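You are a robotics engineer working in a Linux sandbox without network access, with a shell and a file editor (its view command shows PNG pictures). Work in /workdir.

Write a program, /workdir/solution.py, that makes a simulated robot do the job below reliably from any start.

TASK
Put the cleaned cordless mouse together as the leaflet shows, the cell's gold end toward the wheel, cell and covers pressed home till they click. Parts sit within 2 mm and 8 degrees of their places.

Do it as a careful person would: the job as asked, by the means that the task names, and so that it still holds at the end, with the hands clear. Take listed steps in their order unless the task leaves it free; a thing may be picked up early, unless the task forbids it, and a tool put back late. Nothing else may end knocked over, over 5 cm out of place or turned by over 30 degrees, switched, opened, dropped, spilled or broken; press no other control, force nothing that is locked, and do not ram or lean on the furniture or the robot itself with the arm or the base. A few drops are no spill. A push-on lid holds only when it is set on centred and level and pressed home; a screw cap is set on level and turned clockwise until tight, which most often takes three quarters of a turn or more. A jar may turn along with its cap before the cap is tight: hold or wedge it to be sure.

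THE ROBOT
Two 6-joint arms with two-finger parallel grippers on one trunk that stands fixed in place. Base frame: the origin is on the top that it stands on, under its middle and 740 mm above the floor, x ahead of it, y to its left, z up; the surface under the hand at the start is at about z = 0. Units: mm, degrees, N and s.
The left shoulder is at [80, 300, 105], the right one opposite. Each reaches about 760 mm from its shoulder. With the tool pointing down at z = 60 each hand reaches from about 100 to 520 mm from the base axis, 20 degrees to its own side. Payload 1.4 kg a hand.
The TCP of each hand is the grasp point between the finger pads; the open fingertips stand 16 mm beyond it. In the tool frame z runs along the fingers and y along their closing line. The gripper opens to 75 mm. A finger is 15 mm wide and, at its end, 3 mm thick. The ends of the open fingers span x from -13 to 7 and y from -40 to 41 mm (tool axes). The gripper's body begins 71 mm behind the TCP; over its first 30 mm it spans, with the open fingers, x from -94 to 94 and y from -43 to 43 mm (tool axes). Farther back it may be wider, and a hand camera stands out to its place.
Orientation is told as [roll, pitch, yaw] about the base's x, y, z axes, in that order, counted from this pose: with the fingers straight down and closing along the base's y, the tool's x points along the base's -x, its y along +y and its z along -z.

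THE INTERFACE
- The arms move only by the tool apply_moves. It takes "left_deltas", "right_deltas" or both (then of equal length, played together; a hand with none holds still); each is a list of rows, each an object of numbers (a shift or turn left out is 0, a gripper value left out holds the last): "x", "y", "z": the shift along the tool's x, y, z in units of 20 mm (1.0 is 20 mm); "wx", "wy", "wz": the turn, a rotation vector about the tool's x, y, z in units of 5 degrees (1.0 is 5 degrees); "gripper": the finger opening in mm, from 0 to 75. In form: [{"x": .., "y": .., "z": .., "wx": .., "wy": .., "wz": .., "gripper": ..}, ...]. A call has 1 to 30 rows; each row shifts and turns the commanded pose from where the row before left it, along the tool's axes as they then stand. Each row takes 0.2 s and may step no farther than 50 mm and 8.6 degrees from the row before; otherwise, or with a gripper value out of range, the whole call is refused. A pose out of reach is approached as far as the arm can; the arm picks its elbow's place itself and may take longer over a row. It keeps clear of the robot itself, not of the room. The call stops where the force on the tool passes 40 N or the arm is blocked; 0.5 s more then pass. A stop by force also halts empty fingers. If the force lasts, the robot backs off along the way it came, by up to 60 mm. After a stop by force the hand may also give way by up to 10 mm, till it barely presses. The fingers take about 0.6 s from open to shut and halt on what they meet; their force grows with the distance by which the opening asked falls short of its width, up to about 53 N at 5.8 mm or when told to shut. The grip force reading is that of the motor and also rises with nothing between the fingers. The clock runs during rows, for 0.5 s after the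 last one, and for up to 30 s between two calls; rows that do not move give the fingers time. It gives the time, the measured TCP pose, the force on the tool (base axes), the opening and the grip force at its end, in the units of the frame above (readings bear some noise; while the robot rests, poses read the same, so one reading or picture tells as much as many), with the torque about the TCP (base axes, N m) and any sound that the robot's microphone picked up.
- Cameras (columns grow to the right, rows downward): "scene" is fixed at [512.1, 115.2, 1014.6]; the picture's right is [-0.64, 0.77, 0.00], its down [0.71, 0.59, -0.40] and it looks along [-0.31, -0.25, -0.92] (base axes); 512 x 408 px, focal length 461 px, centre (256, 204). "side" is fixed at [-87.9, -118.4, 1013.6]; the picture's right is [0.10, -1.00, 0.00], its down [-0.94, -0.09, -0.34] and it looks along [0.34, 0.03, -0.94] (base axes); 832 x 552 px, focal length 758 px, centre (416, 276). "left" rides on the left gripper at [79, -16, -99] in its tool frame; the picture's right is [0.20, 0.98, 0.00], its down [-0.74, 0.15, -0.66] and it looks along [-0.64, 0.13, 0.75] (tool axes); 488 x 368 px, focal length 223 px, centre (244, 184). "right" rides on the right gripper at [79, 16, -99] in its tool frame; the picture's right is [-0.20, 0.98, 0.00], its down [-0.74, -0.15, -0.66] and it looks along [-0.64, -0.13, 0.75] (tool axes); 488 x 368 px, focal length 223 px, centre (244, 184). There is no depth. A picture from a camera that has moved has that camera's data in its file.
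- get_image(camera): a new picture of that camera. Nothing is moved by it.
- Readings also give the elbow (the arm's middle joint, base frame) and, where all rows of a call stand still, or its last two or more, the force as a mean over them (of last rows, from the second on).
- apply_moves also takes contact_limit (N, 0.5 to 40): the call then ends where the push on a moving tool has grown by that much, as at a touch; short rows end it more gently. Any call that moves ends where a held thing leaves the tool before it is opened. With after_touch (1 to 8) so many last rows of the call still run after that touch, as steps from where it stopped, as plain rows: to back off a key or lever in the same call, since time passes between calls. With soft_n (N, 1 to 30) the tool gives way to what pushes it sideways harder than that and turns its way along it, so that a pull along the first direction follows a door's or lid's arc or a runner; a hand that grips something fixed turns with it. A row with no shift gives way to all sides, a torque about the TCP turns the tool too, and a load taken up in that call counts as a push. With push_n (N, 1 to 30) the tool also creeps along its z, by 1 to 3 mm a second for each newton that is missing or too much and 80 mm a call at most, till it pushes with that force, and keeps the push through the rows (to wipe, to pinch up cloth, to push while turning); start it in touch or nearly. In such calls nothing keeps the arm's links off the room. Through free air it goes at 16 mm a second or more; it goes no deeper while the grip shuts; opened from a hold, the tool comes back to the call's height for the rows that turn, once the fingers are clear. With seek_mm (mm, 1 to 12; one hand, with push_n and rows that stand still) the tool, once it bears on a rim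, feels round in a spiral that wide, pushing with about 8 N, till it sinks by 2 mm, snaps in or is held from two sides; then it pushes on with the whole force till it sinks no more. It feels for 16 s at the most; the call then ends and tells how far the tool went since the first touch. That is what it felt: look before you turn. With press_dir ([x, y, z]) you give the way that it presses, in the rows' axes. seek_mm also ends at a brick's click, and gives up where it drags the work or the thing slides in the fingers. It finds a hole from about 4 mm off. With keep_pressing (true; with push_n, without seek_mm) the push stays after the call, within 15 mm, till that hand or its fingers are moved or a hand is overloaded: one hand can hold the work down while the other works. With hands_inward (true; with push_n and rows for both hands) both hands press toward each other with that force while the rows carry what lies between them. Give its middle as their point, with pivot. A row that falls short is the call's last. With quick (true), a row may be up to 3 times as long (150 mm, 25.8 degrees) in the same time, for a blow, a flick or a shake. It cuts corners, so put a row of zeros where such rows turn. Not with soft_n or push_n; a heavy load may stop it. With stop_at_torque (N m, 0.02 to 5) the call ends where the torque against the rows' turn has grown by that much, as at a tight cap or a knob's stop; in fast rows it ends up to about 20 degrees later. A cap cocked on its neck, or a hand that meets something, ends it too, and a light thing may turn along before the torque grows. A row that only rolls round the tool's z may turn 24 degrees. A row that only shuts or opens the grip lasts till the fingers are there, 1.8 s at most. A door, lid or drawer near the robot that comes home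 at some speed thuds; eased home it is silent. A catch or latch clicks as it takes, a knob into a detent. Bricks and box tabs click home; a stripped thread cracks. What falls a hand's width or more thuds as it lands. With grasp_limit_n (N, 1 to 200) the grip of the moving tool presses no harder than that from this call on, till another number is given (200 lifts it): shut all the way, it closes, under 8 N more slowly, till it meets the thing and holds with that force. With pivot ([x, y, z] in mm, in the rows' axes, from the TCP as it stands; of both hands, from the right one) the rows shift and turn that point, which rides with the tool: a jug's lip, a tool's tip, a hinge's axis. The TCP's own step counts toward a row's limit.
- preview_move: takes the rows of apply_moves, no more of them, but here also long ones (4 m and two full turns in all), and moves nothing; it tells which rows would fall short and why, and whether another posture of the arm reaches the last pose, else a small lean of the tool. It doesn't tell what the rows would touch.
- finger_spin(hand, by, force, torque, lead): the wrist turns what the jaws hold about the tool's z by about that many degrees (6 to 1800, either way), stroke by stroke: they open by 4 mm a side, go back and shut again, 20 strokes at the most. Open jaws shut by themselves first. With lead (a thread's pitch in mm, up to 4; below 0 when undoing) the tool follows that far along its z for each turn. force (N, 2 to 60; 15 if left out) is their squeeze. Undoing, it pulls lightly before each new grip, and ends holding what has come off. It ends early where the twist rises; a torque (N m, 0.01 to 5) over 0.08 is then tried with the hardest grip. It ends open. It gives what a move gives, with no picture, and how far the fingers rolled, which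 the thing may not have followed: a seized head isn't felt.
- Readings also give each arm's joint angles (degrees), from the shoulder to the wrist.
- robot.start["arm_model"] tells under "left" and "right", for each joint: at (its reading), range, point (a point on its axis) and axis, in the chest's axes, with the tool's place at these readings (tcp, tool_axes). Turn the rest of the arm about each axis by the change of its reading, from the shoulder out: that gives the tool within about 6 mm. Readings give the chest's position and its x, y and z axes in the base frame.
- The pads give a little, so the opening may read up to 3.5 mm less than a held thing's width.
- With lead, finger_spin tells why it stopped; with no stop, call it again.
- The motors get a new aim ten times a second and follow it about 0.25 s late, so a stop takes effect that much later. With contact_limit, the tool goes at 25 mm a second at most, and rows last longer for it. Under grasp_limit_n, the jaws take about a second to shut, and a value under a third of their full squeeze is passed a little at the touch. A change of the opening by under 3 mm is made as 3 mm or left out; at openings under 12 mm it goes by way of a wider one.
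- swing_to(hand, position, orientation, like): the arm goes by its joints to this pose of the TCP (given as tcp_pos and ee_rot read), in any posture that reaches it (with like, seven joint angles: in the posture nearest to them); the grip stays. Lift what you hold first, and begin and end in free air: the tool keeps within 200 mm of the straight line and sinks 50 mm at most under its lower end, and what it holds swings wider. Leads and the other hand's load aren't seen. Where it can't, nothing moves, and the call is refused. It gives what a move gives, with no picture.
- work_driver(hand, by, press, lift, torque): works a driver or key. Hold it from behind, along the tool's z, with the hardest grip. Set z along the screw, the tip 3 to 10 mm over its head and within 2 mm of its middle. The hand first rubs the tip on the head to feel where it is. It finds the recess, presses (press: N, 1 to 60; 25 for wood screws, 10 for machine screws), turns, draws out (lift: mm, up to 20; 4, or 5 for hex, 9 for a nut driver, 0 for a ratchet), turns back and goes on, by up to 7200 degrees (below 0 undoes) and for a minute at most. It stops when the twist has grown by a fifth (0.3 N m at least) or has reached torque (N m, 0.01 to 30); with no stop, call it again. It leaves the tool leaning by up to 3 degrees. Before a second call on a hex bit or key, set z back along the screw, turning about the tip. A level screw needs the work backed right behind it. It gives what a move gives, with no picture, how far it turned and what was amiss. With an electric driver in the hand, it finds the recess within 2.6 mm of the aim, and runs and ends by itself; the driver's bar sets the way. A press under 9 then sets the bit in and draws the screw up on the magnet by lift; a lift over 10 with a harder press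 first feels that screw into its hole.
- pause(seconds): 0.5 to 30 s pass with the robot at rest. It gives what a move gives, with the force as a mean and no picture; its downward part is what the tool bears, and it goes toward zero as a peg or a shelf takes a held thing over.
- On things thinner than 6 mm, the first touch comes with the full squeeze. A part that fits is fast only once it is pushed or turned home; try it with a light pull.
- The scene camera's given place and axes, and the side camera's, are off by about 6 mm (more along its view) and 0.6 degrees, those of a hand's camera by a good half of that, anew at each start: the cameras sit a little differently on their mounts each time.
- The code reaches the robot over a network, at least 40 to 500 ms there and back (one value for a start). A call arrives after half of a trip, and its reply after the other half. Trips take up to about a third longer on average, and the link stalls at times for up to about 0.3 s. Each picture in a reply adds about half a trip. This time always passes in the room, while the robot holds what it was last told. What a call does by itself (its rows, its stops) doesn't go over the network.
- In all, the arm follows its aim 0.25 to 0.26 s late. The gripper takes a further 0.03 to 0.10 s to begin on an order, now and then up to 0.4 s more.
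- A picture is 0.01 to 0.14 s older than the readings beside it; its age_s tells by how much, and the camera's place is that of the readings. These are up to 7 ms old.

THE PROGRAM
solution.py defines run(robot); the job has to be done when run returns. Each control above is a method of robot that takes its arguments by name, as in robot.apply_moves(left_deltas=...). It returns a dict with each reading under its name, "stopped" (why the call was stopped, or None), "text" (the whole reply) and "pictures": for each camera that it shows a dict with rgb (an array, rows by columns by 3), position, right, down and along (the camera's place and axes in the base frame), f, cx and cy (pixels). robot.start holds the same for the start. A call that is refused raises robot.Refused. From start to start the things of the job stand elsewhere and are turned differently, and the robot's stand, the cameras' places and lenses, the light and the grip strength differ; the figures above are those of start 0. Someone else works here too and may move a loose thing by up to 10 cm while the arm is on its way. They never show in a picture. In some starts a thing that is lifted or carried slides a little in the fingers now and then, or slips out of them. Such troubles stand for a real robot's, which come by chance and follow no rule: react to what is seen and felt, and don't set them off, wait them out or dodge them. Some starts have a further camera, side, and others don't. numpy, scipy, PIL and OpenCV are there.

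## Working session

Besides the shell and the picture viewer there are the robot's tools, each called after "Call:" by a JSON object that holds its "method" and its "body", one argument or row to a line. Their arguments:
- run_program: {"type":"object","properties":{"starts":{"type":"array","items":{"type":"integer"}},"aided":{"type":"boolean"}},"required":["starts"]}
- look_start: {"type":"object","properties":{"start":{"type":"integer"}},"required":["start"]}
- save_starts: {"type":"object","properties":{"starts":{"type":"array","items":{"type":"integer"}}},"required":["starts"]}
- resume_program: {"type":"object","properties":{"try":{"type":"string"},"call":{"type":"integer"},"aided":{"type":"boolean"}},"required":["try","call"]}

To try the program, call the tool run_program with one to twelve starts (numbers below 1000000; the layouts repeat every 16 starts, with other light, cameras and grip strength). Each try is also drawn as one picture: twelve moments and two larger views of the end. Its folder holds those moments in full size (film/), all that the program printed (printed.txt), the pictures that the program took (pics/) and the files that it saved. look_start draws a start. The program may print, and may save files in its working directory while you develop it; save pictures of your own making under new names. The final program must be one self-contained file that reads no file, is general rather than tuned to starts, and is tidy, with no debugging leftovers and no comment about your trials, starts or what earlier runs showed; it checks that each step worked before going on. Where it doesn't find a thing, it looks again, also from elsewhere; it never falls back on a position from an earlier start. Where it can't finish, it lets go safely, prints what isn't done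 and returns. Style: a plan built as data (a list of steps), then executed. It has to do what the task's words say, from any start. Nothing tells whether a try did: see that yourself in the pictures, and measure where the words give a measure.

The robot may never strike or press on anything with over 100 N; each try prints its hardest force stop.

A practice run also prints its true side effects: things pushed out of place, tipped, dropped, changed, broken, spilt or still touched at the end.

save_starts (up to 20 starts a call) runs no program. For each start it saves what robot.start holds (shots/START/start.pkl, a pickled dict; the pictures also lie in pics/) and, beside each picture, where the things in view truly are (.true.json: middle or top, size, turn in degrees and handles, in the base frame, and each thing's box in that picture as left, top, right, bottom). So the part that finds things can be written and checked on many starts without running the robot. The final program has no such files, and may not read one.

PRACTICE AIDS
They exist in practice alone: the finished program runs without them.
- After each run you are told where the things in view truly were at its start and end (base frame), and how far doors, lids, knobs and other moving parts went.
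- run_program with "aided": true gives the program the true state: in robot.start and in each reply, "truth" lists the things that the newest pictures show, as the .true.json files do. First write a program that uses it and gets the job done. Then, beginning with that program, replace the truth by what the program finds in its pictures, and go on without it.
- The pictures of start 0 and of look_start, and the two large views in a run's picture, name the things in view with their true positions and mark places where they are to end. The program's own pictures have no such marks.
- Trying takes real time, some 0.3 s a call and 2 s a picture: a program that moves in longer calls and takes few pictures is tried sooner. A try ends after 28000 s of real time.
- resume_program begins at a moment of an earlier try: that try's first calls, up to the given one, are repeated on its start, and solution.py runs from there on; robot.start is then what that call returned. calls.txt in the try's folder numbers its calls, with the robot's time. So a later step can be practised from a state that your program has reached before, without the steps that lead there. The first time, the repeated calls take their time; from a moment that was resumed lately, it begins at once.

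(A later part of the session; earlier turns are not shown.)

View /workdir/w/a.png

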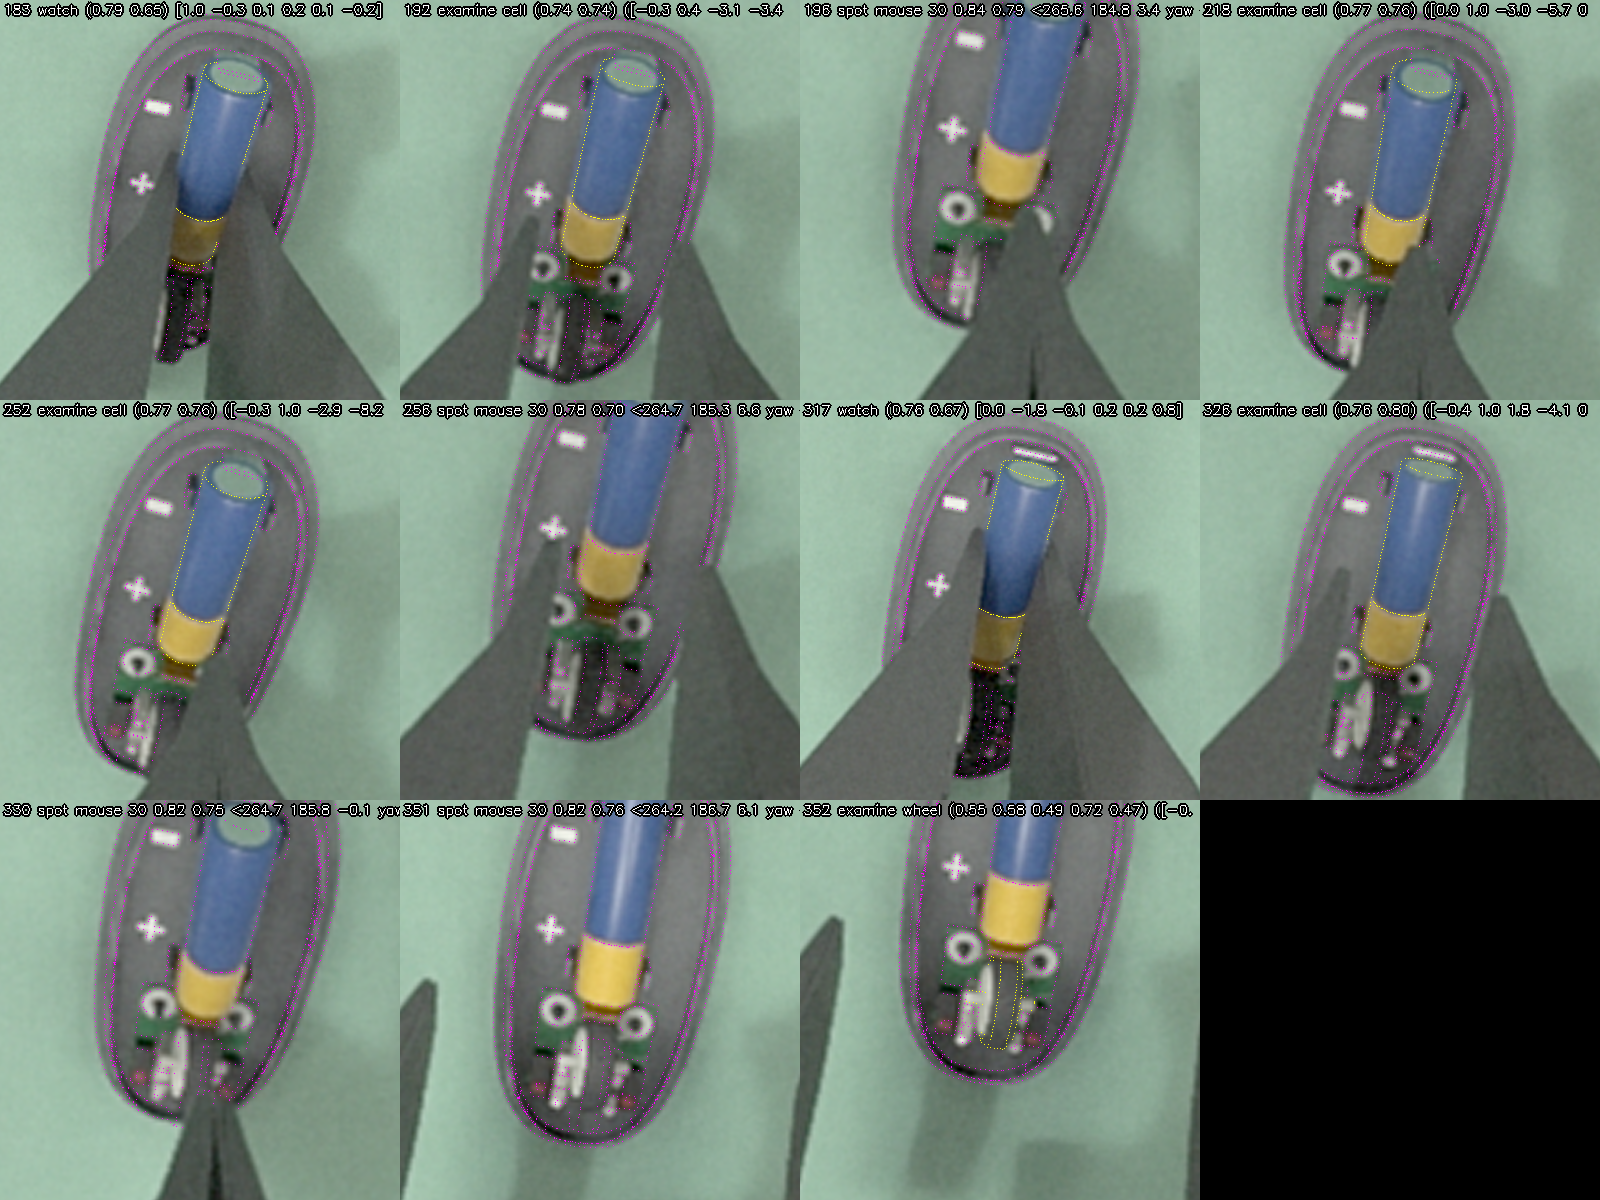

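```bash
cd /workdir/dev; wc -l p*.py; cat build.sh; cat ed.py; cat p5_job.py
```

```text
    92 p1_geometry.py
   259 p2_models.py
   354 p3_vision.py
   359 p4_arm.py
   944 p5_job.py
    36 p9_dev.py
  2044 total
#!/bin/bash
cd /workdir/dev; cat p1_geometry.py p2_models.py p3_vision.py p4_arm.py p5_job.py $1 p9_dev.py > ../solution.py; python3 -m py_compile ../solution.py && rm -rf ../__pycache__; wc -l ../solution.py; date
def sub(path, old, new, count=1):
    s = open(path).read()
    assert s.count(old) == count, (path, old, s.count(old))
    open(path, 'w').write(s.replace(old, new))
def between(path, start, end, new):
    s = open(path).read()
    assert s.count(start) == 1, (start, s.count(start))
    i = s.index(start); j = s.index(end, i + 1)
    open(path, 'w').write(s[:i] + new + s[j:])
G, M, V, A, J = 'p1_geometry.py', 'p2_models.py', 'p3_vision.py', 'p4_arm.py', 'p5_job.py'
# ---------------------------------------------------------------- the job

HOVER = 45          # height over a grip or a seat at which the hand arrives
CRUISE = 88         # height of the tool on its way across the table
SHOVE = 55          # how far a thing that cannot be gripped is pushed along the table
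REGRIP = 60         # the effort that it is worth to save setting a thing down and taking it anew
ATTEMPTS = 12       # at each step of the plan
NOTHING = np.zeros((0, 2))
PITCHES = (0, 10, -10, 19, -19, 27, -27, 34, -34, 40, -40)
NUDGES = (0, 1.5, -1.5, 3, -3)      # offsets along the mouse with which a part is offered, one after the other
FORCES = (9, 17, 27)                # with which it is pressed, till it clicks
STRAYS = ((0, 0), (-4, 3), (4, 3), (-7, 0), (7, 0))    # along and over its forks, where the wheel may come to lie
# Turns (about the closing line, about the fingers) by which a part may have slid or swung in the grip.
SLIDES = [(0, 11), (0, -11), (14, 0), (-14, 0), (0, 22), (0, -22)]
SWINGS = [(sign * swing, 0) for swing in range(28, 141, 16) for sign in (1, -1)]


def force_for(part):
    """The force with which a hand has to be able to bear down at a part's seat."""
    return FORCES[-1] if part.clicks else 2


def nearby(place, other):
    off = gap(levelled(place), levelled(other))
    return length(off[:2]) < 35 and abs(off[5]) < 18


def within(off, across, height, angle):
    return length(off[:2]) < across and abs(off[2]) < height and length(off[3:]) < angle


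def by_cost(options):
    """Pairs of a cost and an option, the cheapest first, without those that are out of the question."""
    return sorted((pair for pair in options if pair[0] < np.inf), key=lambda pair: pair[0])


def cheapest(options, extra, count=1):
    """Those few of the pairs of a cost and an option that are cheapest once an extra cost is added."""
    best = []
    for cost, option in by_cost(options):
        if len(best) == count and cost > best[-1][0] - 4:
            break
        best = by_cost(best + [(cost + extra(option), option)])[:count]
    return best


class Bench:
    """The two arms, and what is known about the things on the table."""

    def __init__(self, robot):
        self.robot = robot
        self.arms = [Arm(robot, side) for side in ('left', 'right')]
        self.parts = {part.name: part for part in PARTS}    # each as it lies now
        self.places = {}                # where the mouse and the parts on the table were last seen
        self.former = {}                # where things were when they were last gone for
        self.inside = {}                # the parts that lie in the mouse, with their poses in the shell
        self.taken = NOTHING            # points of the table on which something lies, if that is known
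        self.leaflet = []               # its body, once it has been seen
        self.surveyed = set()           # the things whose places are known from the scene camera alone
        self.errors = []                # of the scene camera, as the hands have found them
        self.correction = np.zeros(2)   # that is made to what the scene camera shows
        self.subject = None             # the name of the thing that the present step is about
        self.wary = False               # whether something may have been turned over in the present step
        self.misses = Counter()         # how often a hand did not find a thing where it was thought to be
        self.missed = set()             # the things for which every look has once been in vain
        self.blame = Counter()          # extra effort for ways to hold a part that have gone wrong
        self.lifts = Counter()          # corrections to the height of each hand's grip on each part
        self.trying = None              # the part and the way to hold it that were chosen last
        self.clicks_before = 0          # heard before the present step
        self.vain_presses = 0           # on the present part since it was put in

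    @property
    def mouse(self):
        return self.parts[MOUSE.name]

    def clicked(self):
        return sum(arm.clicks for arm in self.arms) > self.clicks_before

    def begin_step(self, name):
        self.clicks_before = sum(arm.clicks for arm in self.arms)
        self.misses.clear()
        self.subject, self.wary, self.vain_presses = name, False, 0

    def shun(self):
        """Makes the way that was tried last, and less so those like it, dearer."""
        if self.trying:
            name, way = self.trying
            self.blame.update({(name, way): 10, (name, way.arm, way.side): 5})
            self.trying = None

    def lies_inside(self, name, place):
        """Notes a part's pose in the shell, or with None that it is no longer there."""
        self.places.pop(name, None)
        self.inside = {each: lie for each, lie in {**self.inside, name: place}.items() if lie is not None}
        pieces = sum((moved(self.parts[each].model.pieces, lie) for each, lie in self.inside.items()), MOUSE.model.pieces)
        self.parts[MOUSE.name] = replace(MOUSE, model=Model(pieces))

    def carrier(self, part):
        """The thing on the table by which a part is followed, and the pose in that thing's frame for which
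        the hand aims: the part's own, but level unless it leans far to one side."""
        if part.name not in self.inside:
            return self.parts[part.name], np.eye(4)
        lie = self.inside[part.name]
        lean = np.clip(untwist(inverse(levelled(lie)) @ lie)[4], -20, 20)
        return self.mouse, levelled(lie) @ turn(y=lean if abs(lean) > 10 and part.spin != 1 else 0)

    # ---- getting about

    def effort(self, arm, tool, opening, things=(), force=0):
        """How awkward it is for an arm to come down among some things to a pose of the tool, and to
        press there with a force; infinite if it cannot."""
        low = arm.solve(tool)
        high = arm.solve(shift(z=HOVER) @ tool, low) if arm.margin(low) > 3 else None
        margin = min(arm.margin(low), arm.margin(high))
        if margin < 3:
            return np.inf
        postures = [low, (low + high) / 2, high] + ([low + arm.give(low, force)] if force else [])
        own = min(arm.own_room(joints, opening) for joints in postures)
        room = min(arm.room(joints, opening, self.leaflet, table=True) for joints in (low, high))
        if room < 2 or own < -7 or arm.margin(postures[-1]) < 0:
            return np.inf
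        among = arm.room(low, opening, things)
        stretch = max(0, low[1] - 30) / 5 + (4 * max(0, low[1] - 36) if force else 0)
        return (2 * max(0, 13 - margin) + max(0, 30 - room) / 2 + 12 * max(0, 9 - room) + 1.2 * max(0, 30 - own)
                + 4 * max(0, 3 - own) + 2.5 * max(0, 14 - among) + 10 * max(0, -among) + stretch)

    def routes(self, arm, goal):
        """Joint paths to a pose that keep clear of the room and the robot, the directest first."""
        def own_room(joints):
            return arm.own_room(joints, arm.opening) if arm.margin(joints) > 1 else -np.inf

        def clearances(joints):
            return arm.room(joints, arm.opening, self.leaflet, table=True), own_room(joints), arm.tool_at(joints)[2, 3]

        def raised(joints, height):
            tool = arm.tool_at(joints)
            higher = (arm.solve(shift(z=lift) @ tool, joints) for lift in np.arange(height - tool[2, 3], 0, -10))
            return next((each for each in higher if own_room(each) > min(5, own_room(joints))), joints)

        def way_out(joints):
            if own_room(raised(joints, cruise)) > 20:
                return [joints, raised(joints, cruise)]
            low = raised(joints, CRUISE - 18)
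            steps = [shift(*apply(turn(z=angle), (45, 0, 0))) for angle in range(0, 360, 30)]
            aside = max([low] + [arm.solve(step @ arm.tool_at(low), low) for step in steps], key=own_room)
            return [joints, low, aside, raised(aside, cruise)]

        def leg(start, end):
            tools = [arm.tool_at(start + (end - start) * share) for share in np.linspace(0, 1, 5)]
            steps = sum(max(length(gap(a, b)[:3]) / 28, length(gap(a, b)[3:]) / 5) for a, b in zip(tools, tools[1:]))
            shares = np.linspace(0, np.pi, int(steps) + 4)[1:]
            return [start + (end - start) * (1 - np.cos(share)) / 2 for share in shares] if steps > 0.05 else []

        def through(stops):
            return sum((leg(a, b) for a, b in zip(stops, stops[1:])), [])

        end, cruise = arm.solve(goal), CRUISE + arm.overhang
        if arm.margin(end) < 0:
            return
        leaving, arriving = way_out(arm.joints), way_out(end)[::-1]
        first, last = leaving[-1], arriving[0]
        folded = [arm.solve(arm.foot @ shift(radius, 0, 110) @ DOWN) for radius in (250, 330)]
        detours = [[]] + [[np.r_[heading, middle[1:5], roll] for heading, roll in stops] for middle in folded
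                          for stops in ([(last[0], last[5])], [(first[0], first[5])],
                                        [(first[0], first[5]), (last[0], last[5])],
                                        [(first[0], first[5]), (0, first[5]), (0, last[5]), (last[0], last[5])])]
        least = np.min([(13, 12, cruise), clearances(first), clearances(last)], axis=0) - (1, 4, 14)
        for detour in detours:
            across = through([first, *detour, last])
            if all((clearances(joints) > least).all() for joints in across):
                yield through(leaving) + across + through(arriving) + [end]

    def travel(self, arm, goal, height=HOVER):
        """Takes one hand to some height over a pose, with the other arm out of its way.
        Gives False if there is no way there, or none from there down to the pose."""
        for other in self.arms:
            if other is not arm:
                self.park(other)
        for extra in sorted({arm.overhang, 0}, reverse=True):
            for path in itertools.islice(self.routes(arm, shift(z=height + extra) @ goal), 3):
                low = arm.solve(goal, path[-1])
                if arm.margin(low) > 0 and arm.allows(arm.aims(path + list(np.linspace(path[-1], low, 6)))):
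                    arm.follow(path)
                    return True
        return False

    def park(self, arm):
        """Swings an arm aside; if it holds something, only as far as the table is watched."""
        if arm.parked:
            return
        for path in self.routes(arm, arm.foot @ turn(z=(15 if arm.held else 85) * arm.outward) @ shift(230, 0, 120) @ DOWN):
            if arm.allows(arm.aims(path)):
                arm.follow(path)
                arm.parked = not arm.held
                return
        arm.regain()
        raise Trouble(f'the {arm.side} arm finds no way to its rest')

    # ---- finding things

    def lies(self, name):
        """The ways in which a thing may be lying."""
        lies = PARTS + OTHER_LIES + (RARE_LIES if name in self.missed else ())
        return [self.mouse] if name == MOUSE.name else [part for part in lies if part.name == name]

    def lost(self):
        """The names of the things whose whereabouts are not known."""
        held = [arm.held.name for arm in self.arms if arm.held]
        return [name for name in self.parts if name not in (*self.places, *self.inside, *held)]

    def pick_out(self, shot, name, count):
        """The best match for a thing, however it lies, anywhere in a picture but on another thing."""
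        def unclaimed(spot):
            return all(thing.model.heights(apply(inverse(thing.pose), (*spot, 3))).max() > 0
                       for thing in self.things_but(name) + self.leaflet)

        for body in [arm.figure() for arm in self.arms] + [Body(TRUNK, np.eye(4))] + self.leaflet:
            shot.hide(body)
        best, doubt = NO_MATCH, 0.01 if self.wary else 0.06
        for part in self.lies(name):
            if self.wary or best.score < 0.76:
                match = shot.find(part, filter(unclaimed, shot.spots(part, count)))
                if match.body and unclaimed(match.body.pose[:2, 3]) and shot.in_view(match.body):
                    best = best_of([best, match._replace(score=match.score - doubt * (part in OTHER_LIES + RARE_LIES))])
        return best

    def found(self, match):
        self.parts[match.part.name] = match.part
        self.places[match.part.name] = match.part.on_table(match.body.pose)
        self.surveyed.discard(match.part.name)

    def survey(self, name=None):
        """Finds the free table and all lost things in a picture of the whole scene; the named
        thing, if need be, in one from the side."""
        for arm in self.arms:
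            self.park(arm)
        for camera in ('scene', 'side'):
            if camera == 'side' and not (name in self.lost() and camera in self.robot.start['pictures']):
                break
            shot = Shot(self.robot.get_image(camera=camera)['pictures'][camera])
            if camera == 'scene':
                shot.camera = shift(*self.correction) @ shot.camera
                self.leaflet = find_leaflet(shot) or self.leaflet
                grid = lattice(WORK_X[::2], WORK_Y[::2], [6])[:, :, 0]
                self.taken = grid[shot.read(1 - shot.occupied, grid) < 0.4][:, :2]
            for each in self.lost():
                match = self.pick_out(shot, each, 6)
                note('survey', camera, each, match.part and int(match.part.top), match.score, match.body and match.body.pose, shot=shot, bodies=[match.body])
                if match.score > 0.6:
                    self.found(match)
                    self.surveyed |= {each} if camera == 'scene' else set()

    def overlook(self, side):
        """Takes a hand's camera over the mouse, if it can from its nose (side 1) or tail (-1). Gives that arm."""
        return self.go_to(self.mouse, {way: effort + abs(way.pitch - 19) + 40 * (way.side != side) + 5 * way.arm.parked
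                                       for way, effort in self.picking(self.mouse).items()}).arm

    def rummage(self, name):
        """Looks with a hand's camera, from either end, whether the present part lies in the mouse or close by it."""
< truncated lines 280-659 >
... let_go(arm):
        part, arm.held = arm.held, None
        arm.fingers(min(75, max(arm.opening, arm.width) + part.slack))
        arm.rise(HOVER - 5)

    @staticmethod
    def landing(arm, most):
        """The tool's poses, in the frame of the held part as it is to lie, when that first touches the
        table and when it lies flat. If the hand would have to tip by more than the given angle for
        that, the part's lower end is drawn along the table till it has swung round in the fingers."""
        grip = inverse(arm.in_hand)
        rest = pitch_of(grip) - np.clip(pitch_of(grip), -most, most)
        end = grip @ PADS @ turn(y=-rest) @ inverse(PADS)
        points = arm.held.model.points
        heights = apply(end @ arm.in_hand, points)[:, 2]
        depth = points[:, 2].min() - heights.min() if rest else 0
        along = np.cross(grip[:3, 1], (0, 0, 1))
        along *= np.sign(along @ (points[heights.argmin()] - (grip @ PADS)[:3, 3]))
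        return shift(*depth * (1.5 * along + (0, 0, 1))) @ end, end

    def hover(self, arm, places):
        """Takes the held part over the best of these places. Gives that, and the tool's poses for the landing."""
        things, opening = self.things_but(), arm.opening + arm.held.slack
        pitch, options = abs(pitch_of(inverse(arm.in_hand))), []
        for most in [40] + [angle for angle in (32, 22, 10) if angle < pitch]:
            holds, extra = self.landing(arm, most), 1.5 * max(0, pitch - most)
            options += [(cost + extra, (place, *(place @ hold for hold in holds))) for cost, place in places]

        def effort(option):
            first, last = option[1:]
            least = self.effort(arm, last, opening, things)
            return least if least == np.inf or np.allclose(first, last) else max(least, self.effort(arm, first, opening))

        for _, option in cheapest(options, effort, 6):
            if self.travel(arm, option[1], 25):
                return option
        raise Trouble(f'there is no place for the {arm.held.name}')

    def set_down(self, arm, places):
        """Puts what the hand holds on the table, at one of these places, each given with its cost."""
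        part = arm.held
        for _ in range(3):
            place, first, last = self.hover(arm, places)
            before = arm.in_hand
            self.feel(arm)
            if within(gap(before, arm.in_hand), 6, 6, 9):
                break
        note('set down', part.name, place, gap(last, first)[:3], pitch_of(last))
        self.wary |= not np.allclose(first, last)
        arm.land([shift(z=12) @ first, first, last, shift(z=-6) @ last])
        self.places[part.name] = place
        self.surveyed.discard(part.name)
        self.taken = np.vstack([self.taken, apply(place, part.model.points)[:, :2]])
        self.let_go(arm)

    def move(self, part, places):
        """Lays a part at one of these places, each given with its cost, unless it turns out not to lie
        where it was seen. Gives whether it did."""
        def laying(way):
            square = squared(way)
            best = cheapest(places, lambda place: self.efforts(part, [place], [square])[square])
            return best[0][0] - places[0][0] if best else np.inf

        picking = by_cost((effort, way) for way, effort in self.picking(part).items())
        costs = {way: effort + 10 * REGRIP for effort, way in picking}
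        way = self.take(part, {**costs, **{way: cost for cost, way in cheapest(picking[:20], laying, 5)}})
        if way:
            self.set_down(way.arm, places)
        return way is not None

    def turn_over(self, arm):
        """Puts the upset part that a hand holds down in its next lie."""
        part, lie = arm.held.onward
        arm.held, arm.in_hand, self.parts[part.name] = part, arm.in_hand @ lie, part
        self.set_down(arm, self.room_for(part, range(0, 360, 30)))

    def bring(self, name):
        """Takes a part with a grip in which it can be fitted, laying it otherwise first if need be."""
        for _ in range(9):
            self.locate(name)
            part = self.parts[name]
            placing = self.turning(part) if part.onward else self.placing(part, self.locate(MOUSE.name))
            picking, best = self.picking(part), min(placing, key=placing.get)
            costs = {way: picking[way] + placing[way] + 2 * way.arm.parked for way in placing}
            worth = REGRIP * (2 if part.onward else 1) + self.blame[name, best.arm, best.side]
            note('bring', name, min(costs.values()), placing[best])
            if placing[best] > 1.5 * REGRIP and name not in self.inside and self.set_out(MOUSE.name):
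                continue
            if min(costs.values()) > placing[best] + worth:
                self.move(part, by_cost((cost + 2 * min(self.efforts(part, [place], [best])[best], REGRIP), place)
                                        for cost, place in self.room_for(part, range(0, 360, 30))[:240]))
                continue
            way = self.take(part, costs)
            if way and part.onward:
                self.turn_over(way.arm)
            elif way:
                return way
        raise Trouble(f'there is no grip in which the {name} can be fitted')

    def room_for(self, part, yaws):
        """The free places for a part; the scene is looked at first if something has been moved."""
        if not len(self.taken):
            self.survey()
        return self.free_places(part, yaws)

    # ---- putting a part in

    def carry(self, way):
        """Takes the held part over its seat. Gives the mouse's body and the seat."""
        arm, part = way.arm, way.arm.held
        for _ in range(4):
            place = self.locate(MOUSE.name)
            goals = [place @ seat @ inverse(arm.in_hand) for seat in part.seats]
            efforts = [self.effort(arm, goal, arm.opening, force=force_for(part)) for goal in goals]
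            best = np.argmin(efforts)
            if efforts[best] > 1.5 * REGRIP or not self.travel(arm, goals[best]):
                raise Trouble(f'the {part.name} needs another grip')
            mouse = self.spot(arm, self.mouse)
            if mouse:
                self.check_grip(arm, mouse)
                return mouse, part.seats[best]
        raise Trouble('the mouse does not lie still')

    @staticmethod
    def held_in(arm, mouse):
        """The held part's pose in the shell."""
        return inverse(mouse.pose) @ arm.tool @ arm.in_hand

    def insert(self, arm, mouse, seat, nudge):
        """Lowers the held part into its seat, station by station, and presses it if it is one that
        clicks. Gives the mouse's body and whether the part may be let go."""
        part = arm.held
        for number, (offset, height, tolerance) in enumerate(part.way_in):
            if number:
                arm.rise(height - gap(seat, self.held_in(arm, mouse))[2])
                mouse = self.watch(arm, mouse)
            for attempt in range(7):
                caught = number and attempt and gap(seat, self.held_in(arm, mouse))[2] > height + 2.5
                along = nudge + (part.way_in[number - 1][0] if caught else offset)
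                goal = levelled(mouse.pose) @ shift(0, along, height) @ seat
                off = gap(arm.tool @ arm.in_hand, goal)
                note('station', height, off)
                if (attempt or number) and within(off, tolerance * (1 + attempt / 8), 2.5, 2.5):
                    break
                arm.settle(goal @ inverse(arm.in_hand), (0.55 * tolerance, 0.55 * tolerance, 1.5, 1.2, 1.2, 0.9))
                mouse = self.watch(arm, mouse)
            if not within(off, tolerance + 2, 6, 6):
                return mouse, False
        arm.lower(shift(*off[:2], off[2] - height - 4) @ arm.tool)
        if not self.clicked():
            mouse = self.watch(arm, mouse, touching=True)
            off = gap(seat, self.held_in(arm, mouse))
            note('down', off)
            if not (within(off, 3.2, 6, 8) if part.clicks else within(off, 2.5, 3.5, 6)):
                return mouse, False
        for force in FORCES[:2] if part.clicks else ():
            if not self.clicked():
                arm.lean(force)
                note('leaned', force, self.clicked())
        return mouse, True

    def put_in(self, name):
        """Fetches a part, lets it go in its seat and looks how it lies there."""
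        way = self.bring(name)
        arm, part = way.arm, way.arm.held
        mouse, seat = self.carry(way)
        for nudge in NUDGES:
            mouse, home = self.insert(arm, mouse, seat, nudge)
            lie = self.held_in(arm, mouse)
            if home:
                self.let_go(arm)
                return self.examine(arm, part, mouse.pose, [seat, lie])
            arm.rise(max(8, part.way_in[0][1] + 4 - gap(seat, lie)[2]))
            mouse = self.watch(arm, mouse)
            self.check_grip(arm, mouse)
        raise Trouble(f'the {name} does not go home')

    def press(self, name):
        """Presses on top of a part that lies in its seat, with the fingertips."""
        part = self.parts[name]
        top = replace(part, grip=(0, part.grip[1] / 3, part.top), askew=())
        way = self.go_to(top, {way: effort + abs(way.pitch) for way, effort in self.picking(top, FORCES[-1]).items()})
        arm = way.arm
        arm.fingers(part.thumb, 15)
        place = self.home_in(top, way, [(9, (0.9, 0.9, 2, 2, 2, 4))])
        if place is None:
            return
        arm.lower(shift(z=-16) @ arm.tool)
        for force in (*FORCES, FORCES[-1] + 5):
            if not self.clicked():
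                arm.lean(force)
        note('pressed', self.clicked())
        arm.rise(HOVER - 15)
        if not self.clicked():
            self.vain_presses += 1
            self.examine(arm, part, place @ inverse(self.carrier(part)[1]), [self.inside[name], *part.seats])

    # ---- the steps

    def set_out(self, name):
        """Lays the mouse where the hands can work on it, unless it lies well enough. Gives whether it did."""
        def awkwardness(place):
            return sum(min(40, max(self.effort(arm, place @ shift(0, y, 14) @ MOUSE.hold(Way(arm, side)), 60, force=20)
                                   for y in (-18, 34))) for arm in self.arms for side in (1, -1))

        def toil(place):
            return sum(min(effort + min(picking[way], REGRIP) for way, effort in self.placing(part, place).items())
                       for part, picking in pickings.items())

        for _ in range(4):
            present = self.locate(name)
            pickings = {part: self.picking(part) for part in self.parts.values()
                        if part.name in self.places and part is not self.mouse}
            spots = self.room_for(self.mouse, range(45, 136, 15))[:70]
            spots = by_cost(((cost + awkwardness(place)) / 2, place) for cost, place in spots)
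            spots = [(cost, place @ turn(z=yaw)) for cost, place in spots for yaw in (0, 180)]
            best = by_cost((cost + toil(place), place) for cost, place in spots[:6])
            note('set out', toil(present), best[:2])
            if not best or toil(present) < best[0][0] + REGRIP / 2:
                return False
            if self.move(self.mouse, best + [(cost + best[-1][0], place) for cost, place in spots[6:]]):
                return True
        raise Trouble('the mouse does not lie still')

    def fit(self, name):
        """Puts a part into its seat in the mouse, and presses it home if it is one that clicks."""
        self.subject = name
        if not self.clicked():
            self.locate(name)
            if not self.seated(name) or self.vain_presses > 1:
                self.vain_presses = 0
                if name == BUTTON_COVER.name:
                    self.mind_wheel(self.parts[name])
                self.put_in(name)
        if self.parts[name].clicks and self.seated(name) and not self.clicked():
            self.press(name)
        part = self.parts[name]
        if not (self.clicked() if part.clicks else self.seated(name)):
            raise Trouble(f'the {name} is not home')
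        lie = self.inside.get(name, np.eye(4))
        self.lies_inside(name, min(part.seats, key=lambda seat: length(gap(seat, lie))))

    def mind_wheel(self, cover):
        """Looks whether the wheel still lies in its forks before a cover shuts it in, and puts it back if not."""
        if cover.name in self.inside and not self.move(cover, self.room_for(cover, range(0, 360, 30))):
            raise Trouble(f'the {cover.name} is in the way')
        self.subject = WHEEL.name
        if self.seated(WHEEL.name):
            arm = self.overlook(1)
            mouse = self.spot(arm, self.mouse)
            if mouse is None:
                raise Trouble('the mouse does not lie still')
            self.parts[WHEEL.name] = WHEEL
            self.examine(arm, WHEEL, mouse.pose, [shift(0, *stray) @ WHEEL.seats[0] for stray in STRAYS])
        self.fit(WHEEL.name)
        self.subject = cover.name

    def free_hands(self):
        """Puts down whatever a hand holds, on the free table near it."""
        for arm in self.arms:
            if arm.held:
                part, here = arm.held, levelled(arm.tool @ arm.in_hand)
                self.survey()
                spots = self.free_places(part, yaw_of(here) + np.arange(0, 360, 30))
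                self.set_down(arm, [(cost + length(gap(here, place)) / 10, place) for cost, place in spots])

    def withdraw(self, _):
        """Takes both arms well clear of the mouse."""
        for arm in self.arms:
            self.park(arm)

    def carry_out(self, step, name):
        """Tries a step of the plan until it has worked. Gives None, or what went wrong last."""
        self.begin_step(name)
        for _ in range(ATTEMPTS):
            try:
                self.free_hands()
                step(self, name)
                return None
            except (Trouble, self.robot.Refused) as trouble:
                note('TROUBLE', trouble)
                self.shun()
                self.wary, reason = True, str(trouble)
        return reason


PLAN = [('lay the shell within easy reach', Bench.set_out, 'mouse'),
        ('seat the board on its pins', Bench.fit, 'board'),
        ('drop the wheel into its forks', Bench.fit, 'wheel'),
        ('press the cell in, gold end toward the wheel', Bench.fit, 'cell'),
        ('press the button cover on', Bench.fit, 'button cover'),
        ('press the palm cover on', Bench.fit, 'palm cover')]


def run(robot):
    bench = Bench(robot)
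    for number, (_, step, name) in enumerate(PLAN):
        reason = bench.carry_out(step, name)
        if reason and step is not Bench.set_out:
            print(f'Gave up: {reason}. Not done:', '; '.join(words for words, _, _ in PLAN[number:]))
            break
    reason = bench.carry_out(Bench.withdraw, None)
    if reason:
        print(f'The hands are not clear: {reason}.')
```

```bash
cd /workdir/dev; sed -n 236,630p p5_job.py
```

```text
            self.park(arm)
        for camera in ('scene', 'side'):
            if camera == 'side' and not (name in self.lost() and camera in self.robot.start['pictures']):
                break
            shot = Shot(self.robot.get_image(camera=camera)['pictures'][camera])
            if camera == 'scene':
                shot.camera = shift(*self.correction) @ shot.camera
                self.leaflet = find_leaflet(shot) or self.leaflet
                grid = lattice(WORK_X[::2], WORK_Y[::2], [6])[:, :, 0]
                self.taken = grid[shot.read(1 - shot.occupied, grid) < 0.4][:, :2]
            for each in self.lost():
                match = self.pick_out(shot, each, 6)
                note('survey', camera, each, match.part and int(match.part.top), match.score, match.body and match.body.pose, shot=shot, bodies=[match.body])
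                if match.score > 0.6:
                    self.found(match)
                    self.surveyed |= {each} if camera == 'scene' else set()

    def overlook(self, side):
        """Takes a hand's camera over the mouse, if it can from its nose (side 1) or tail (-1). Gives that arm."""
        return self.go_to(self.mouse, {way: effort + abs(way.pitch - 19) + 40 * (way.side != side) + 5 * way.arm.parked
                                       for way, effort in self.picking(self.mouse).items()}).arm

    def rummage(self, name):
        """Looks with a hand's camera, from either end, whether the present part lies in the mouse or close by it."""
        for side in (1, -1):
            if self.subject == MOUSE.name or MOUSE.name not in self.former or name not in self.lost():
                return
            self.places.setdefault(MOUSE.name, self.former[MOUSE.name])
            arm = self.overlook(side)
            self.lies_inside(self.subject, None)
            shot = arm.look()
            mouse = shot.find_near(self.mouse, self.places.pop(MOUSE.name))
            note('rummage', mouse.score, mouse.body.fit, mouse.body.pose, shot=shot, bodies=[mouse.body])
            rest = copy.deepcopy(shot)
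            rest.absorb(mouse.body)
            (score, body, part), shell = max((shot.find_with(mouse.body, part, guess, 3) for part in self.lies(self.subject)
                                              for guess in part.seats + rest.suspects(part, mouse.body)),
                                             key=lambda pair: pair[0].score - 0.03 * (pair[0].part not in PARTS))
            note('rummaged', self.subject, part in OTHER_LIES, score, body.fit, shell.fit, untwist(inverse(shell.pose) @ body.pose), shot=shot, bodies=[shell, body])
            if score > 0.62 and shell.fit > 0.35:
                self.parts[part.name] = part
                self.examine(arm, part, shell.pose, [inverse(shell.pose) @ body.pose] + part.seats)
            elif mouse.score > 0.58:
                self.found(mouse)
            else:
                self.survey()

    def search(self, name):
        """Looks over the table with the hands' cameras, from place to place."""
        for arm in self.arms:
            for heading, radius in ((-45, 190), (-85, 200), (-45, 320), (10, 190), (0, 320), (60, 190)):
                view = arm.foot @ turn(z=heading * arm.outward) @ shift(radius, 0, 80) @ DOWN
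                if name in self.lost() and self.effort(arm, view, arm.opening) < np.inf and self.travel(arm, view):
                    match = self.pick_out(arm.look(), name, 4)
                    note('search', name, match.score, match.body and match.body.pose)
                    if match.score > 0.62 and match.body.fit > 0.4:
                        self.found(match)

    def locate(self, name):
        """A thing's pose; it is looked for if that is not known."""
        looks = [self.survey] + ([] if any(arm.held for arm in self.arms) else [self.rummage]) + [self.search]
        looks.insert(0, looks.pop((self.misses[name] + self.wary) // 2 % len(looks)))
        for look in looks:
            if name in self.lost():
                look(name)
        if name in self.lost():
            self.missed.add(name)
            self.misses[name] = 1
            raise Trouble(f'the {name} was not found')
        if name in self.inside:
            return self.locate(MOUSE.name) @ self.carrier(self.parts[name])[1]
        self.former[name] = self.places[name]
        return self.places[name]

    # ---- measuring with a hand's camera

    @staticmethod
    def level(arm, part, *bodies):
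        """The first body lies flat on the table, so any tilt that it shows is the hand's own."""
        if bodies[0].fit > 0.5:
            axis = bodies[0].pose[:3, 2 if part.spin is None else part.spin]
            share = 1 if part.spin is None else -0.6 * axis[2]
            arm.learn(share * np.degrees(np.cross(axis, (0, 0, 1))), bodies)

    def compare(self, arm, part, expected, body):
        """Corrects the hand's turn and the scene camera's place from a thing that both have seen."""
        off = gap(expected, levelled(body.pose))
        if length(off[:2]) > 28 or abs(off[5]) > 9:
            return
        if part.spin is None and part.radius > 15:
            arm.learn((0, 0, -0.6 * off[5]), [body])
        self.errors.append(self.correction + gap(expected, body.pose)[:2])
        change = np.sum(self.errors, axis=0) / (len(self.errors) + 0.3) - self.correction
        self.correction, self.taken = self.correction + change, self.taken + change
        self.places.update({name: shift(*change) @ self.places[name] for name in self.surveyed & set(self.places)})
        self.leaflet = [Body(LEAFLET, shift(*change) @ stand.pose) for stand in self.leaflet]

    def spot(self, arm, thing):
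        """Looks for a thing from over its place. Gives its body, or None if it lies elsewhere or otherwise."""
        expected = self.places.pop(thing.name)
        for lift in (0, 60):
            if lift:
                arm.rise(lift)
            shot = arm.look()
            match = shot.find_near(thing, expected)
            if match.score < 0.7 or self.wary:
                match = best_of([match, self.pick_out(shot, thing.name, 4)])
            score, body, part = match
            note('spot', thing.name, part and int(part.top), score, body and body.fit, body and body.pose, shot=shot, bodies=[body])
            if score > 0.58 and body.fit > 0.4:
                self.level(arm, part, body)
                there = part is thing and nearby(expected, body.pose)
                if part is not thing:
                    self.shun()
                if there and thing.name in self.surveyed:
                    self.compare(arm, part, expected, body)
                self.found(match)
                if there:
                    return body
                break
        else:
            self.misses[thing.name] += 1
            if self.misses[thing.name] > 1:
                self.shun()
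        self.taken = NOTHING
        return None

    def track(self, arm, thing, body):
        """The body of a thing on the table once more, after a short move of the hand."""
        shot = arm.look()
        body = Body(thing.lying, levelled(body.pose), thing.spread(3, 3, 4, 1.5, 1.5, 3), levelled(body.pose))
        score = shot.slide(body, 8)
        shot.fit([body])
        note('track', thing.name, score, body.fit, untwist(inverse(body.expected) @ body.pose), shot=shot, bodies=[body])
        if body.fit < 0.25 or score < 0.45:
            self.places.pop(thing.name)
            raise Trouble(f'the {thing.name} was lost from view')
        self.level(arm, thing, body)
        return body

    def feel(self, arm, *behind):
        """Measures how the part lies in the fingers; it may have slid or swung. Gives whether it
        still lies much as it was taken."""
        part, shot = arm.held, arm.look(False)
        shot.blockers += behind

        def turned(swing, yaw, reach):
            spread = part.spread(1, reach / 2.5, reach / 2.5, 0.7 * reach, 2, 3)
            body = Body(part.model, arm.tool @ PADS @ turn(y=swing, z=yaw) @ inverse(PADS) @ arm.in_hand, spread)
            body.expected = body.pose
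            return Match(shot.slide(body, reach, behind), body, part)

        def fitted(trial, *reaches):
            shot.fit([trial.body], reaches + (4, 3, 2, 1.5, 1.5))
            change = length(untwist(inverse(arm.tool @ arm.in_hand) @ trial.body.pose))
            return trial._replace(score=shot.rate(trial.body, behind) - min(change / 700, 0.1))

        best = fitted(turned(0, 0, 8))
        for slide in SLIDES if part is not WHEEL else ():
            if best.score < 0.68:
                best = best_of([best, fitted(turned(*slide, 10))])
        if best.score < 0.64 and part is not WHEEL:
            trials = sorted((turned(*swing, 8 + part.radius / 2) for swing in SWINGS), key=lambda trial: -trial.score)
            best = best_of([best] + [fitted(trial, 6) for trial in trials[:5]])
        note('feel', best.score, best.body.fit, untwist(inverse(arm.tool @ arm.in_hand) @ best.body.pose), shot=shot, bodies=[best.body])
        if best.score < 0.45:
            return part is WHEEL  # which may be all but hidden
        arm.in_hand = inverse(arm.tool) @ best.body.pose
        off = untwist(inverse(arm.in_hand) @ inverse(arm.grip))
        return length(off[:3]) < 7 + 3 * part.hollow and abs(off[3]) < 14

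    def check_grip(self, arm, *behind):
        if not self.feel(arm, *behind):
            raise Trouble(f'the {arm.held.name} has slid in the fingers')

    def watch(self, arm, mouse, touching=False):
        """Measures the mouse and the part in the fingers in one picture. Gives the mouse's body."""
        part, shot = arm.held, arm.look(False)
        held = Body(part.model, arm.tool @ arm.in_hand, part.spread(0.5, 1, 1, 2 + 3 * touching, 1, 1.5))
        mouse = Body(mouse.model, levelled(mouse.pose), np.array([2, 2, 2, 1, 1, 1.5]))
        held.expected, mouse.expected = held.pose, mouse.pose
        shot.slide(held, 3, [mouse])
        shot.slide(mouse, 8, [held])
        shot.fit([mouse, held])
        note('watch', (mouse.fit, held.fit), untwist(inverse(mouse.expected) @ mouse.pose), untwist(inverse(held.expected) @ held.pose), shot=shot, bodies=[mouse, held])
        if mouse.fit < 0.3:
            self.places.pop(MOUSE.name)
            raise Trouble('the mouse was lost from view')
        if not touching:
            self.level(arm, self.mouse, mouse, held)
        arm.in_hand = inverse(arm.tool) @ held.pose
        self.places[MOUSE.name] = MOUSE.on_table(mouse.pose)
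        if held.fit < 0.45 and part is not WHEEL:
            self.check_grip(arm, mouse)
        return mouse

    def examine(self, arm, part, mouse, guesses):
        """Measures and notes how a part lies in or by the mouse, given guesses at its pose in the shell."""
        self.lies_inside(part.name, None)
        shot = arm.look()
        pairs = [shot.find_with(Body(self.mouse.model, levelled(mouse)), part, guess, 1) for guess in guesses]
        (score, body, _), shell = max(pairs, key=lambda pair: pair[0].score)
        lie = inverse(shell.pose) @ body.pose
        note('examine', part.name, [m[0].score for m in pairs], [gap(seat, lie) for seat in part.seats], shell.fit, body.fit, shot=shot, bodies=[shell, body])
        self.places[MOUSE.name] = MOUSE.on_table(shell.pose)
        if score > 0.5 and lie[2, 3] > part.rest + 2.5:
            self.lies_inside(part.name, lie)
        elif score > 0.5:
            self.places[part.name] = part.on_table(body.pose)

    def seated(self, name):
        """Whether a part lies in its seat or, if it has to be pressed, squarely over it."""
        part, lie = self.parts[name], self.inside.get(name)
        limits = (3.2, 6, 10) if part.clicks else (2, 3.1, 5)
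        return lie is not None and any(within(gap(seat, lie), *limits) for seat in part.seats)

    # ---- choosing grips

    def ways(self, part):
        turns = [(0, 0)] + [pair for slant, lean in part.askew for pair in itertools.product({slant, -slant}, {lean, -lean})]
        return [Way(*way, *pair) for way in itertools.product(self.arms, (1, -1), PITCHES) for pair in turns if pair[0] > -90]

    def things_but(self, *names):
        """Boxes round the other things on the table."""
        return [Body(self.parts[name].bounds, place) for name, place in self.places.items() if name not in names]

    def efforts(self, part, places, ways, in_mouse=False, force=0):
        """For each way to hold a part, the effort of holding it at the easiest of these places."""
        things = self.things_but(part.width and part.name, in_mouse and MOUSE.name)
        return {way: self.blame[part.name, way] + self.blame[part.name, way.arm, way.side]
                + min(self.effort(way.arm, place @ part.hold(way), part.opening(way), things, force) for place in places)
                for way in ways}

    def picking(self, part, force=0):
        """For each way to hold a part, the effort of taking it so."""
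        efforts = self.efforts(part, [self.locate(part.name)], self.ways(part), part.name in self.inside, force)
        return {way: efforts[way] + abs(way.pitch) / 3 + min(way.pitch, 0) ** 2 / 50 + 1.2 * abs(way.lean)
                + abs(way.slant - squared(way).slant) ** 1.5 / 5.5 + abs(squared(way).slant) / 3 for way in efforts}

    def placing(self, part, mouse):
        """For each way to hold a part, the effort of fitting it so into a mouse that lies there."""
        least, best, most = part.pitches
        pitches = {way: pitch_of(part.seats[0] @ part.hold(way)) for way in self.ways(part) if not (way.slant or way.lean)}
        ways = [way for way in pitches if least < pitches[way] < most]
        efforts = self.efforts(part, [mouse @ seat for seat in part.seats], ways, True, force_for(part))
        return {way: efforts[way] + min(abs(pitches[way] - best) * 1.3, 30) + max(0, -part.view * way.side) for way in ways}

    def turning(self, part):
        """For each way to hold an upset part, the effort of laying it down so in its next lie."""
        pitches = {way: abs(pitch_of(inverse(part.onward[1]) @ part.hold(way))) for way in self.ways(part)}
        least = max(min(pitches.values()), 30)
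        return {way: 6 * max(0, pitch - least) for way, pitch in pitches.items() if pitch < least + 16}

    def free_places(self, part, yaws):
        """Poses on the free table between the arms, the roomiest first, with a cost for each."""
        rim = np.vstack([part.rim, part.rim / 2, (0, 0, 0)])
        tree, spots = cKDTree(np.vstack([self.taken_but_for(part), (0, 0)])), []
        for x, y, yaw in itertools.product(range(170, 360, 20), range(-200, 201, 20), yaws):
            place = flat(x, y, part.rest, yaw)
            room = tree.query(apply(place, rim)[:, :2])[0].min()
            if room > 18:
                spots.append((2 * max(0, 42 - room) + length(place[:2, 3] - (230, 0)) / 10, place))
        return by_cost(spots)

    def taken_but_for(self, part):
        """The points of the table that are taken by other things than this part."""
        if part.name not in self.places:
            return self.taken
        return self.taken[length(self.taken - self.places[part.name][:2, 3]) > 1.4 * part.radius + 18]

    # ---- taking up and setting down

    def try_ways(self, part, costs):
        """Takes a hand over a part, for the cheapest way to hold it that the robot allows. Gives that way, or None."""
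        place = self.locate(part.name)
        for way in sorted((way for way in costs if costs[way] < np.inf), key=costs.get)[:20]:
            opening = part.opening(way) - 7 * (part.name in self.inside)
            if abs(way.arm.opening - opening) > 3:
                way.arm.fingers(opening)
            self.trying = (part.name, way)
            if self.travel(way.arm, place @ part.hold(way), HOVER + 10):
                note('go to', part.name, way.arm.side, *way[1:], costs[way])
                return way
        self.trying = None
        return None

    def go_to(self, part, costs):
        return self.try_ways(part, costs) or self.forget(part)

    def forget(self, part):
        """A thing that seems to lie where no hand gets to has to be looked for anew."""
        self.places.pop(part.name, None)
        self.misses[part.name] += 1
        raise Trouble(f'no hand reaches the {part.name}')

    def home_in(self, part, way, stages):
        """Steers the hand by its camera to heights over its hold on a part, each within a tolerance.
        Gives the part's pose, or None if it turns out that the hold has to be chosen anew."""
        arm, (thing, lie) = way.arm, self.carrier(part)
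        body = self.spot(arm, thing)
        if body is None:
            return None
        if not arm.reaches(levelled(body.pose) @ lie @ part.hold(way)):
            self.shun()
            return None
        for height, tolerance in stages:
            floor = -np.inf
            for attempt in range(5):
                goal = shift(z=height) @ levelled(body.pose) @ lie @ part.hold(way)
                raised = max(0, floor - goal[2, 3])
                goal = shift(z=raised) @ goal
                misses = abs(gap(arm.tool, goal)) / tolerance
                note('near', gap(arm.tool, goal))
                if attempt and misses.max() < 1.2 + 0.25 * attempt:
                    break
                floor = max(floor, arm.settle(goal, tolerance))
                body = self.track(arm, thing, body)
            if raised > 9 or misses.max() > 3:
                arm.rise(HOVER)
                raise Trouble(f'the fingers do not get to the {part.name}')
        return levelled(body.pose) @ lie

    def take(self, part, costs):
        """Takes a part up in the cheapest way that the robot allows. Gives that way, or None if it has to
        be chosen anew."""
        way = self.try_ways(part, costs)
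        if way is None:
            return self.shove(self.carrier(part)[0])
        arm, grip, lift = way.arm, part.hold(way), self.lifts[way.arm, part.name]
        place = self.home_in(part, way, [(part.top - part.grip[2] + 8, (2.5, 2.5, 4, 3, 3, 3)),
                                         (lift, (1.3, 1.3, 1.1, 2.5, 2.5, 2.5))])
        if place is None:
            return None
        offset = (inverse(place) @ arm.tool @ inverse(grip))[:3, 3]
        arm.fingers(0, part.squeeze)
        width = part.span(squared(way))
        note('gripped', arm.opening, arm.skew)
        if not width - 4.5 < arm.opening < width + 2.5 + abs(way.slant - squared(way).slant) / 6:
            self.lifts[arm, part.name] += 2.5 if arm.opening > width else -2.5
            arm.fingers(max(arm.opening + 4, part.opening(way)))
            arm.rise(HOVER)
            if part.name in self.inside:
                self.lies_inside(part.name, None)
            raise Trouble(f'the grip on the {part.name} failed')
        self.taken = self.taken_but_for(part)
        self.places.pop(part.name, None)
        arm.held, arm.width, arm.grip = part, width, part.hold(squared(way))
        closing = arm.grip[:3, 1]
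        arm.in_hand = inverse(arm.grip) @ shift(*(offset @ closing) * closing - offset)
        if part.name in self.inside:
            tipped = untwist(inverse(self.carrier(part)[1]) @ self.inside[part.name])[3]
            arm.in_hand = arm.in_hand @ turn(x=tipped * (part.spin != 0))
            self.draw_out(arm, place @ inverse(self.carrier(part)[1]))
        arm.rise(HOVER - 15)
        self.check_grip(arm)
        return way

    def shove(self, part):
        """Pushes a thing that no grip reaches toward the free table, with the shut fingers."""
        here = self.locate(part.name)
        spots = self.room_for(part, [yaw_of(here)])

        def remoteness(step):
            return min((cost + 2 * length(gap(here @ shift(*step), place)) for cost, place in spots), default=np.inf)

        def pushing(step):
            behind = unit(step) * ((part.bounds.points @ unit(step)).min() - 11) + (0, 0, 5 - part.rest)
            pushed = replace(part, grip=behind, width=0, askew=((45, 0), (90, 0)))
            efforts = self.efforts(pushed, [here], self.ways(pushed))
            return pushed, {way: efforts[way] + abs(way.pitch) / 2 for way in efforts}

        steps = [apply(turn(z=angle), (SHOVE, 0, 0)) for angle in range(0, 360, 15)]
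        steps = by_cost((remoteness(step), step) for step in steps)[:11]
        for _, step in cheapest(steps, lambda step: min(pushing(step)[1].values()), 3):
            pushed, costs = pushing(step)
            way = self.try_ways(pushed, costs)
            if way:
                if self.home_in(pushed, way, [(part.rest + part.top + 3, (2, 2, 4, 4, 4, 4)), (0, (3, 3, 2, 4, 4, 4))]) is not None:
                    way.arm.sweep(here[:3, :3] @ step)
                    note('shoved', part.name, here, here[:3, :3] @ step)
                    self.places.pop(part.name)
                    self.taken, self.wary = NOTHING, True
                return
        self.forget(part)

    def draw_out(self, arm, mouse):
        """Lifts a part a little out of the mouse, which lies at that pose; puts it back if the mouse comes along."""
        name, lie, before = arm.held.name, self.inside[arm.held.name], arm.tool
        self.lies_inside(name, None)
        arm.rise(15)
        shot = arm.look()
        body = Body(self.mouse.model, shift(z=7) @ mouse, np.array([4, 4, 8, 3, 3, 3]))
        shot.slide(body, 12)
        shot.fit([body])
        stays, comes = (length(gap(at, body.pose)[:3]) for at in (mouse, arm.tool @ inverse(before) @ mouse))
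```

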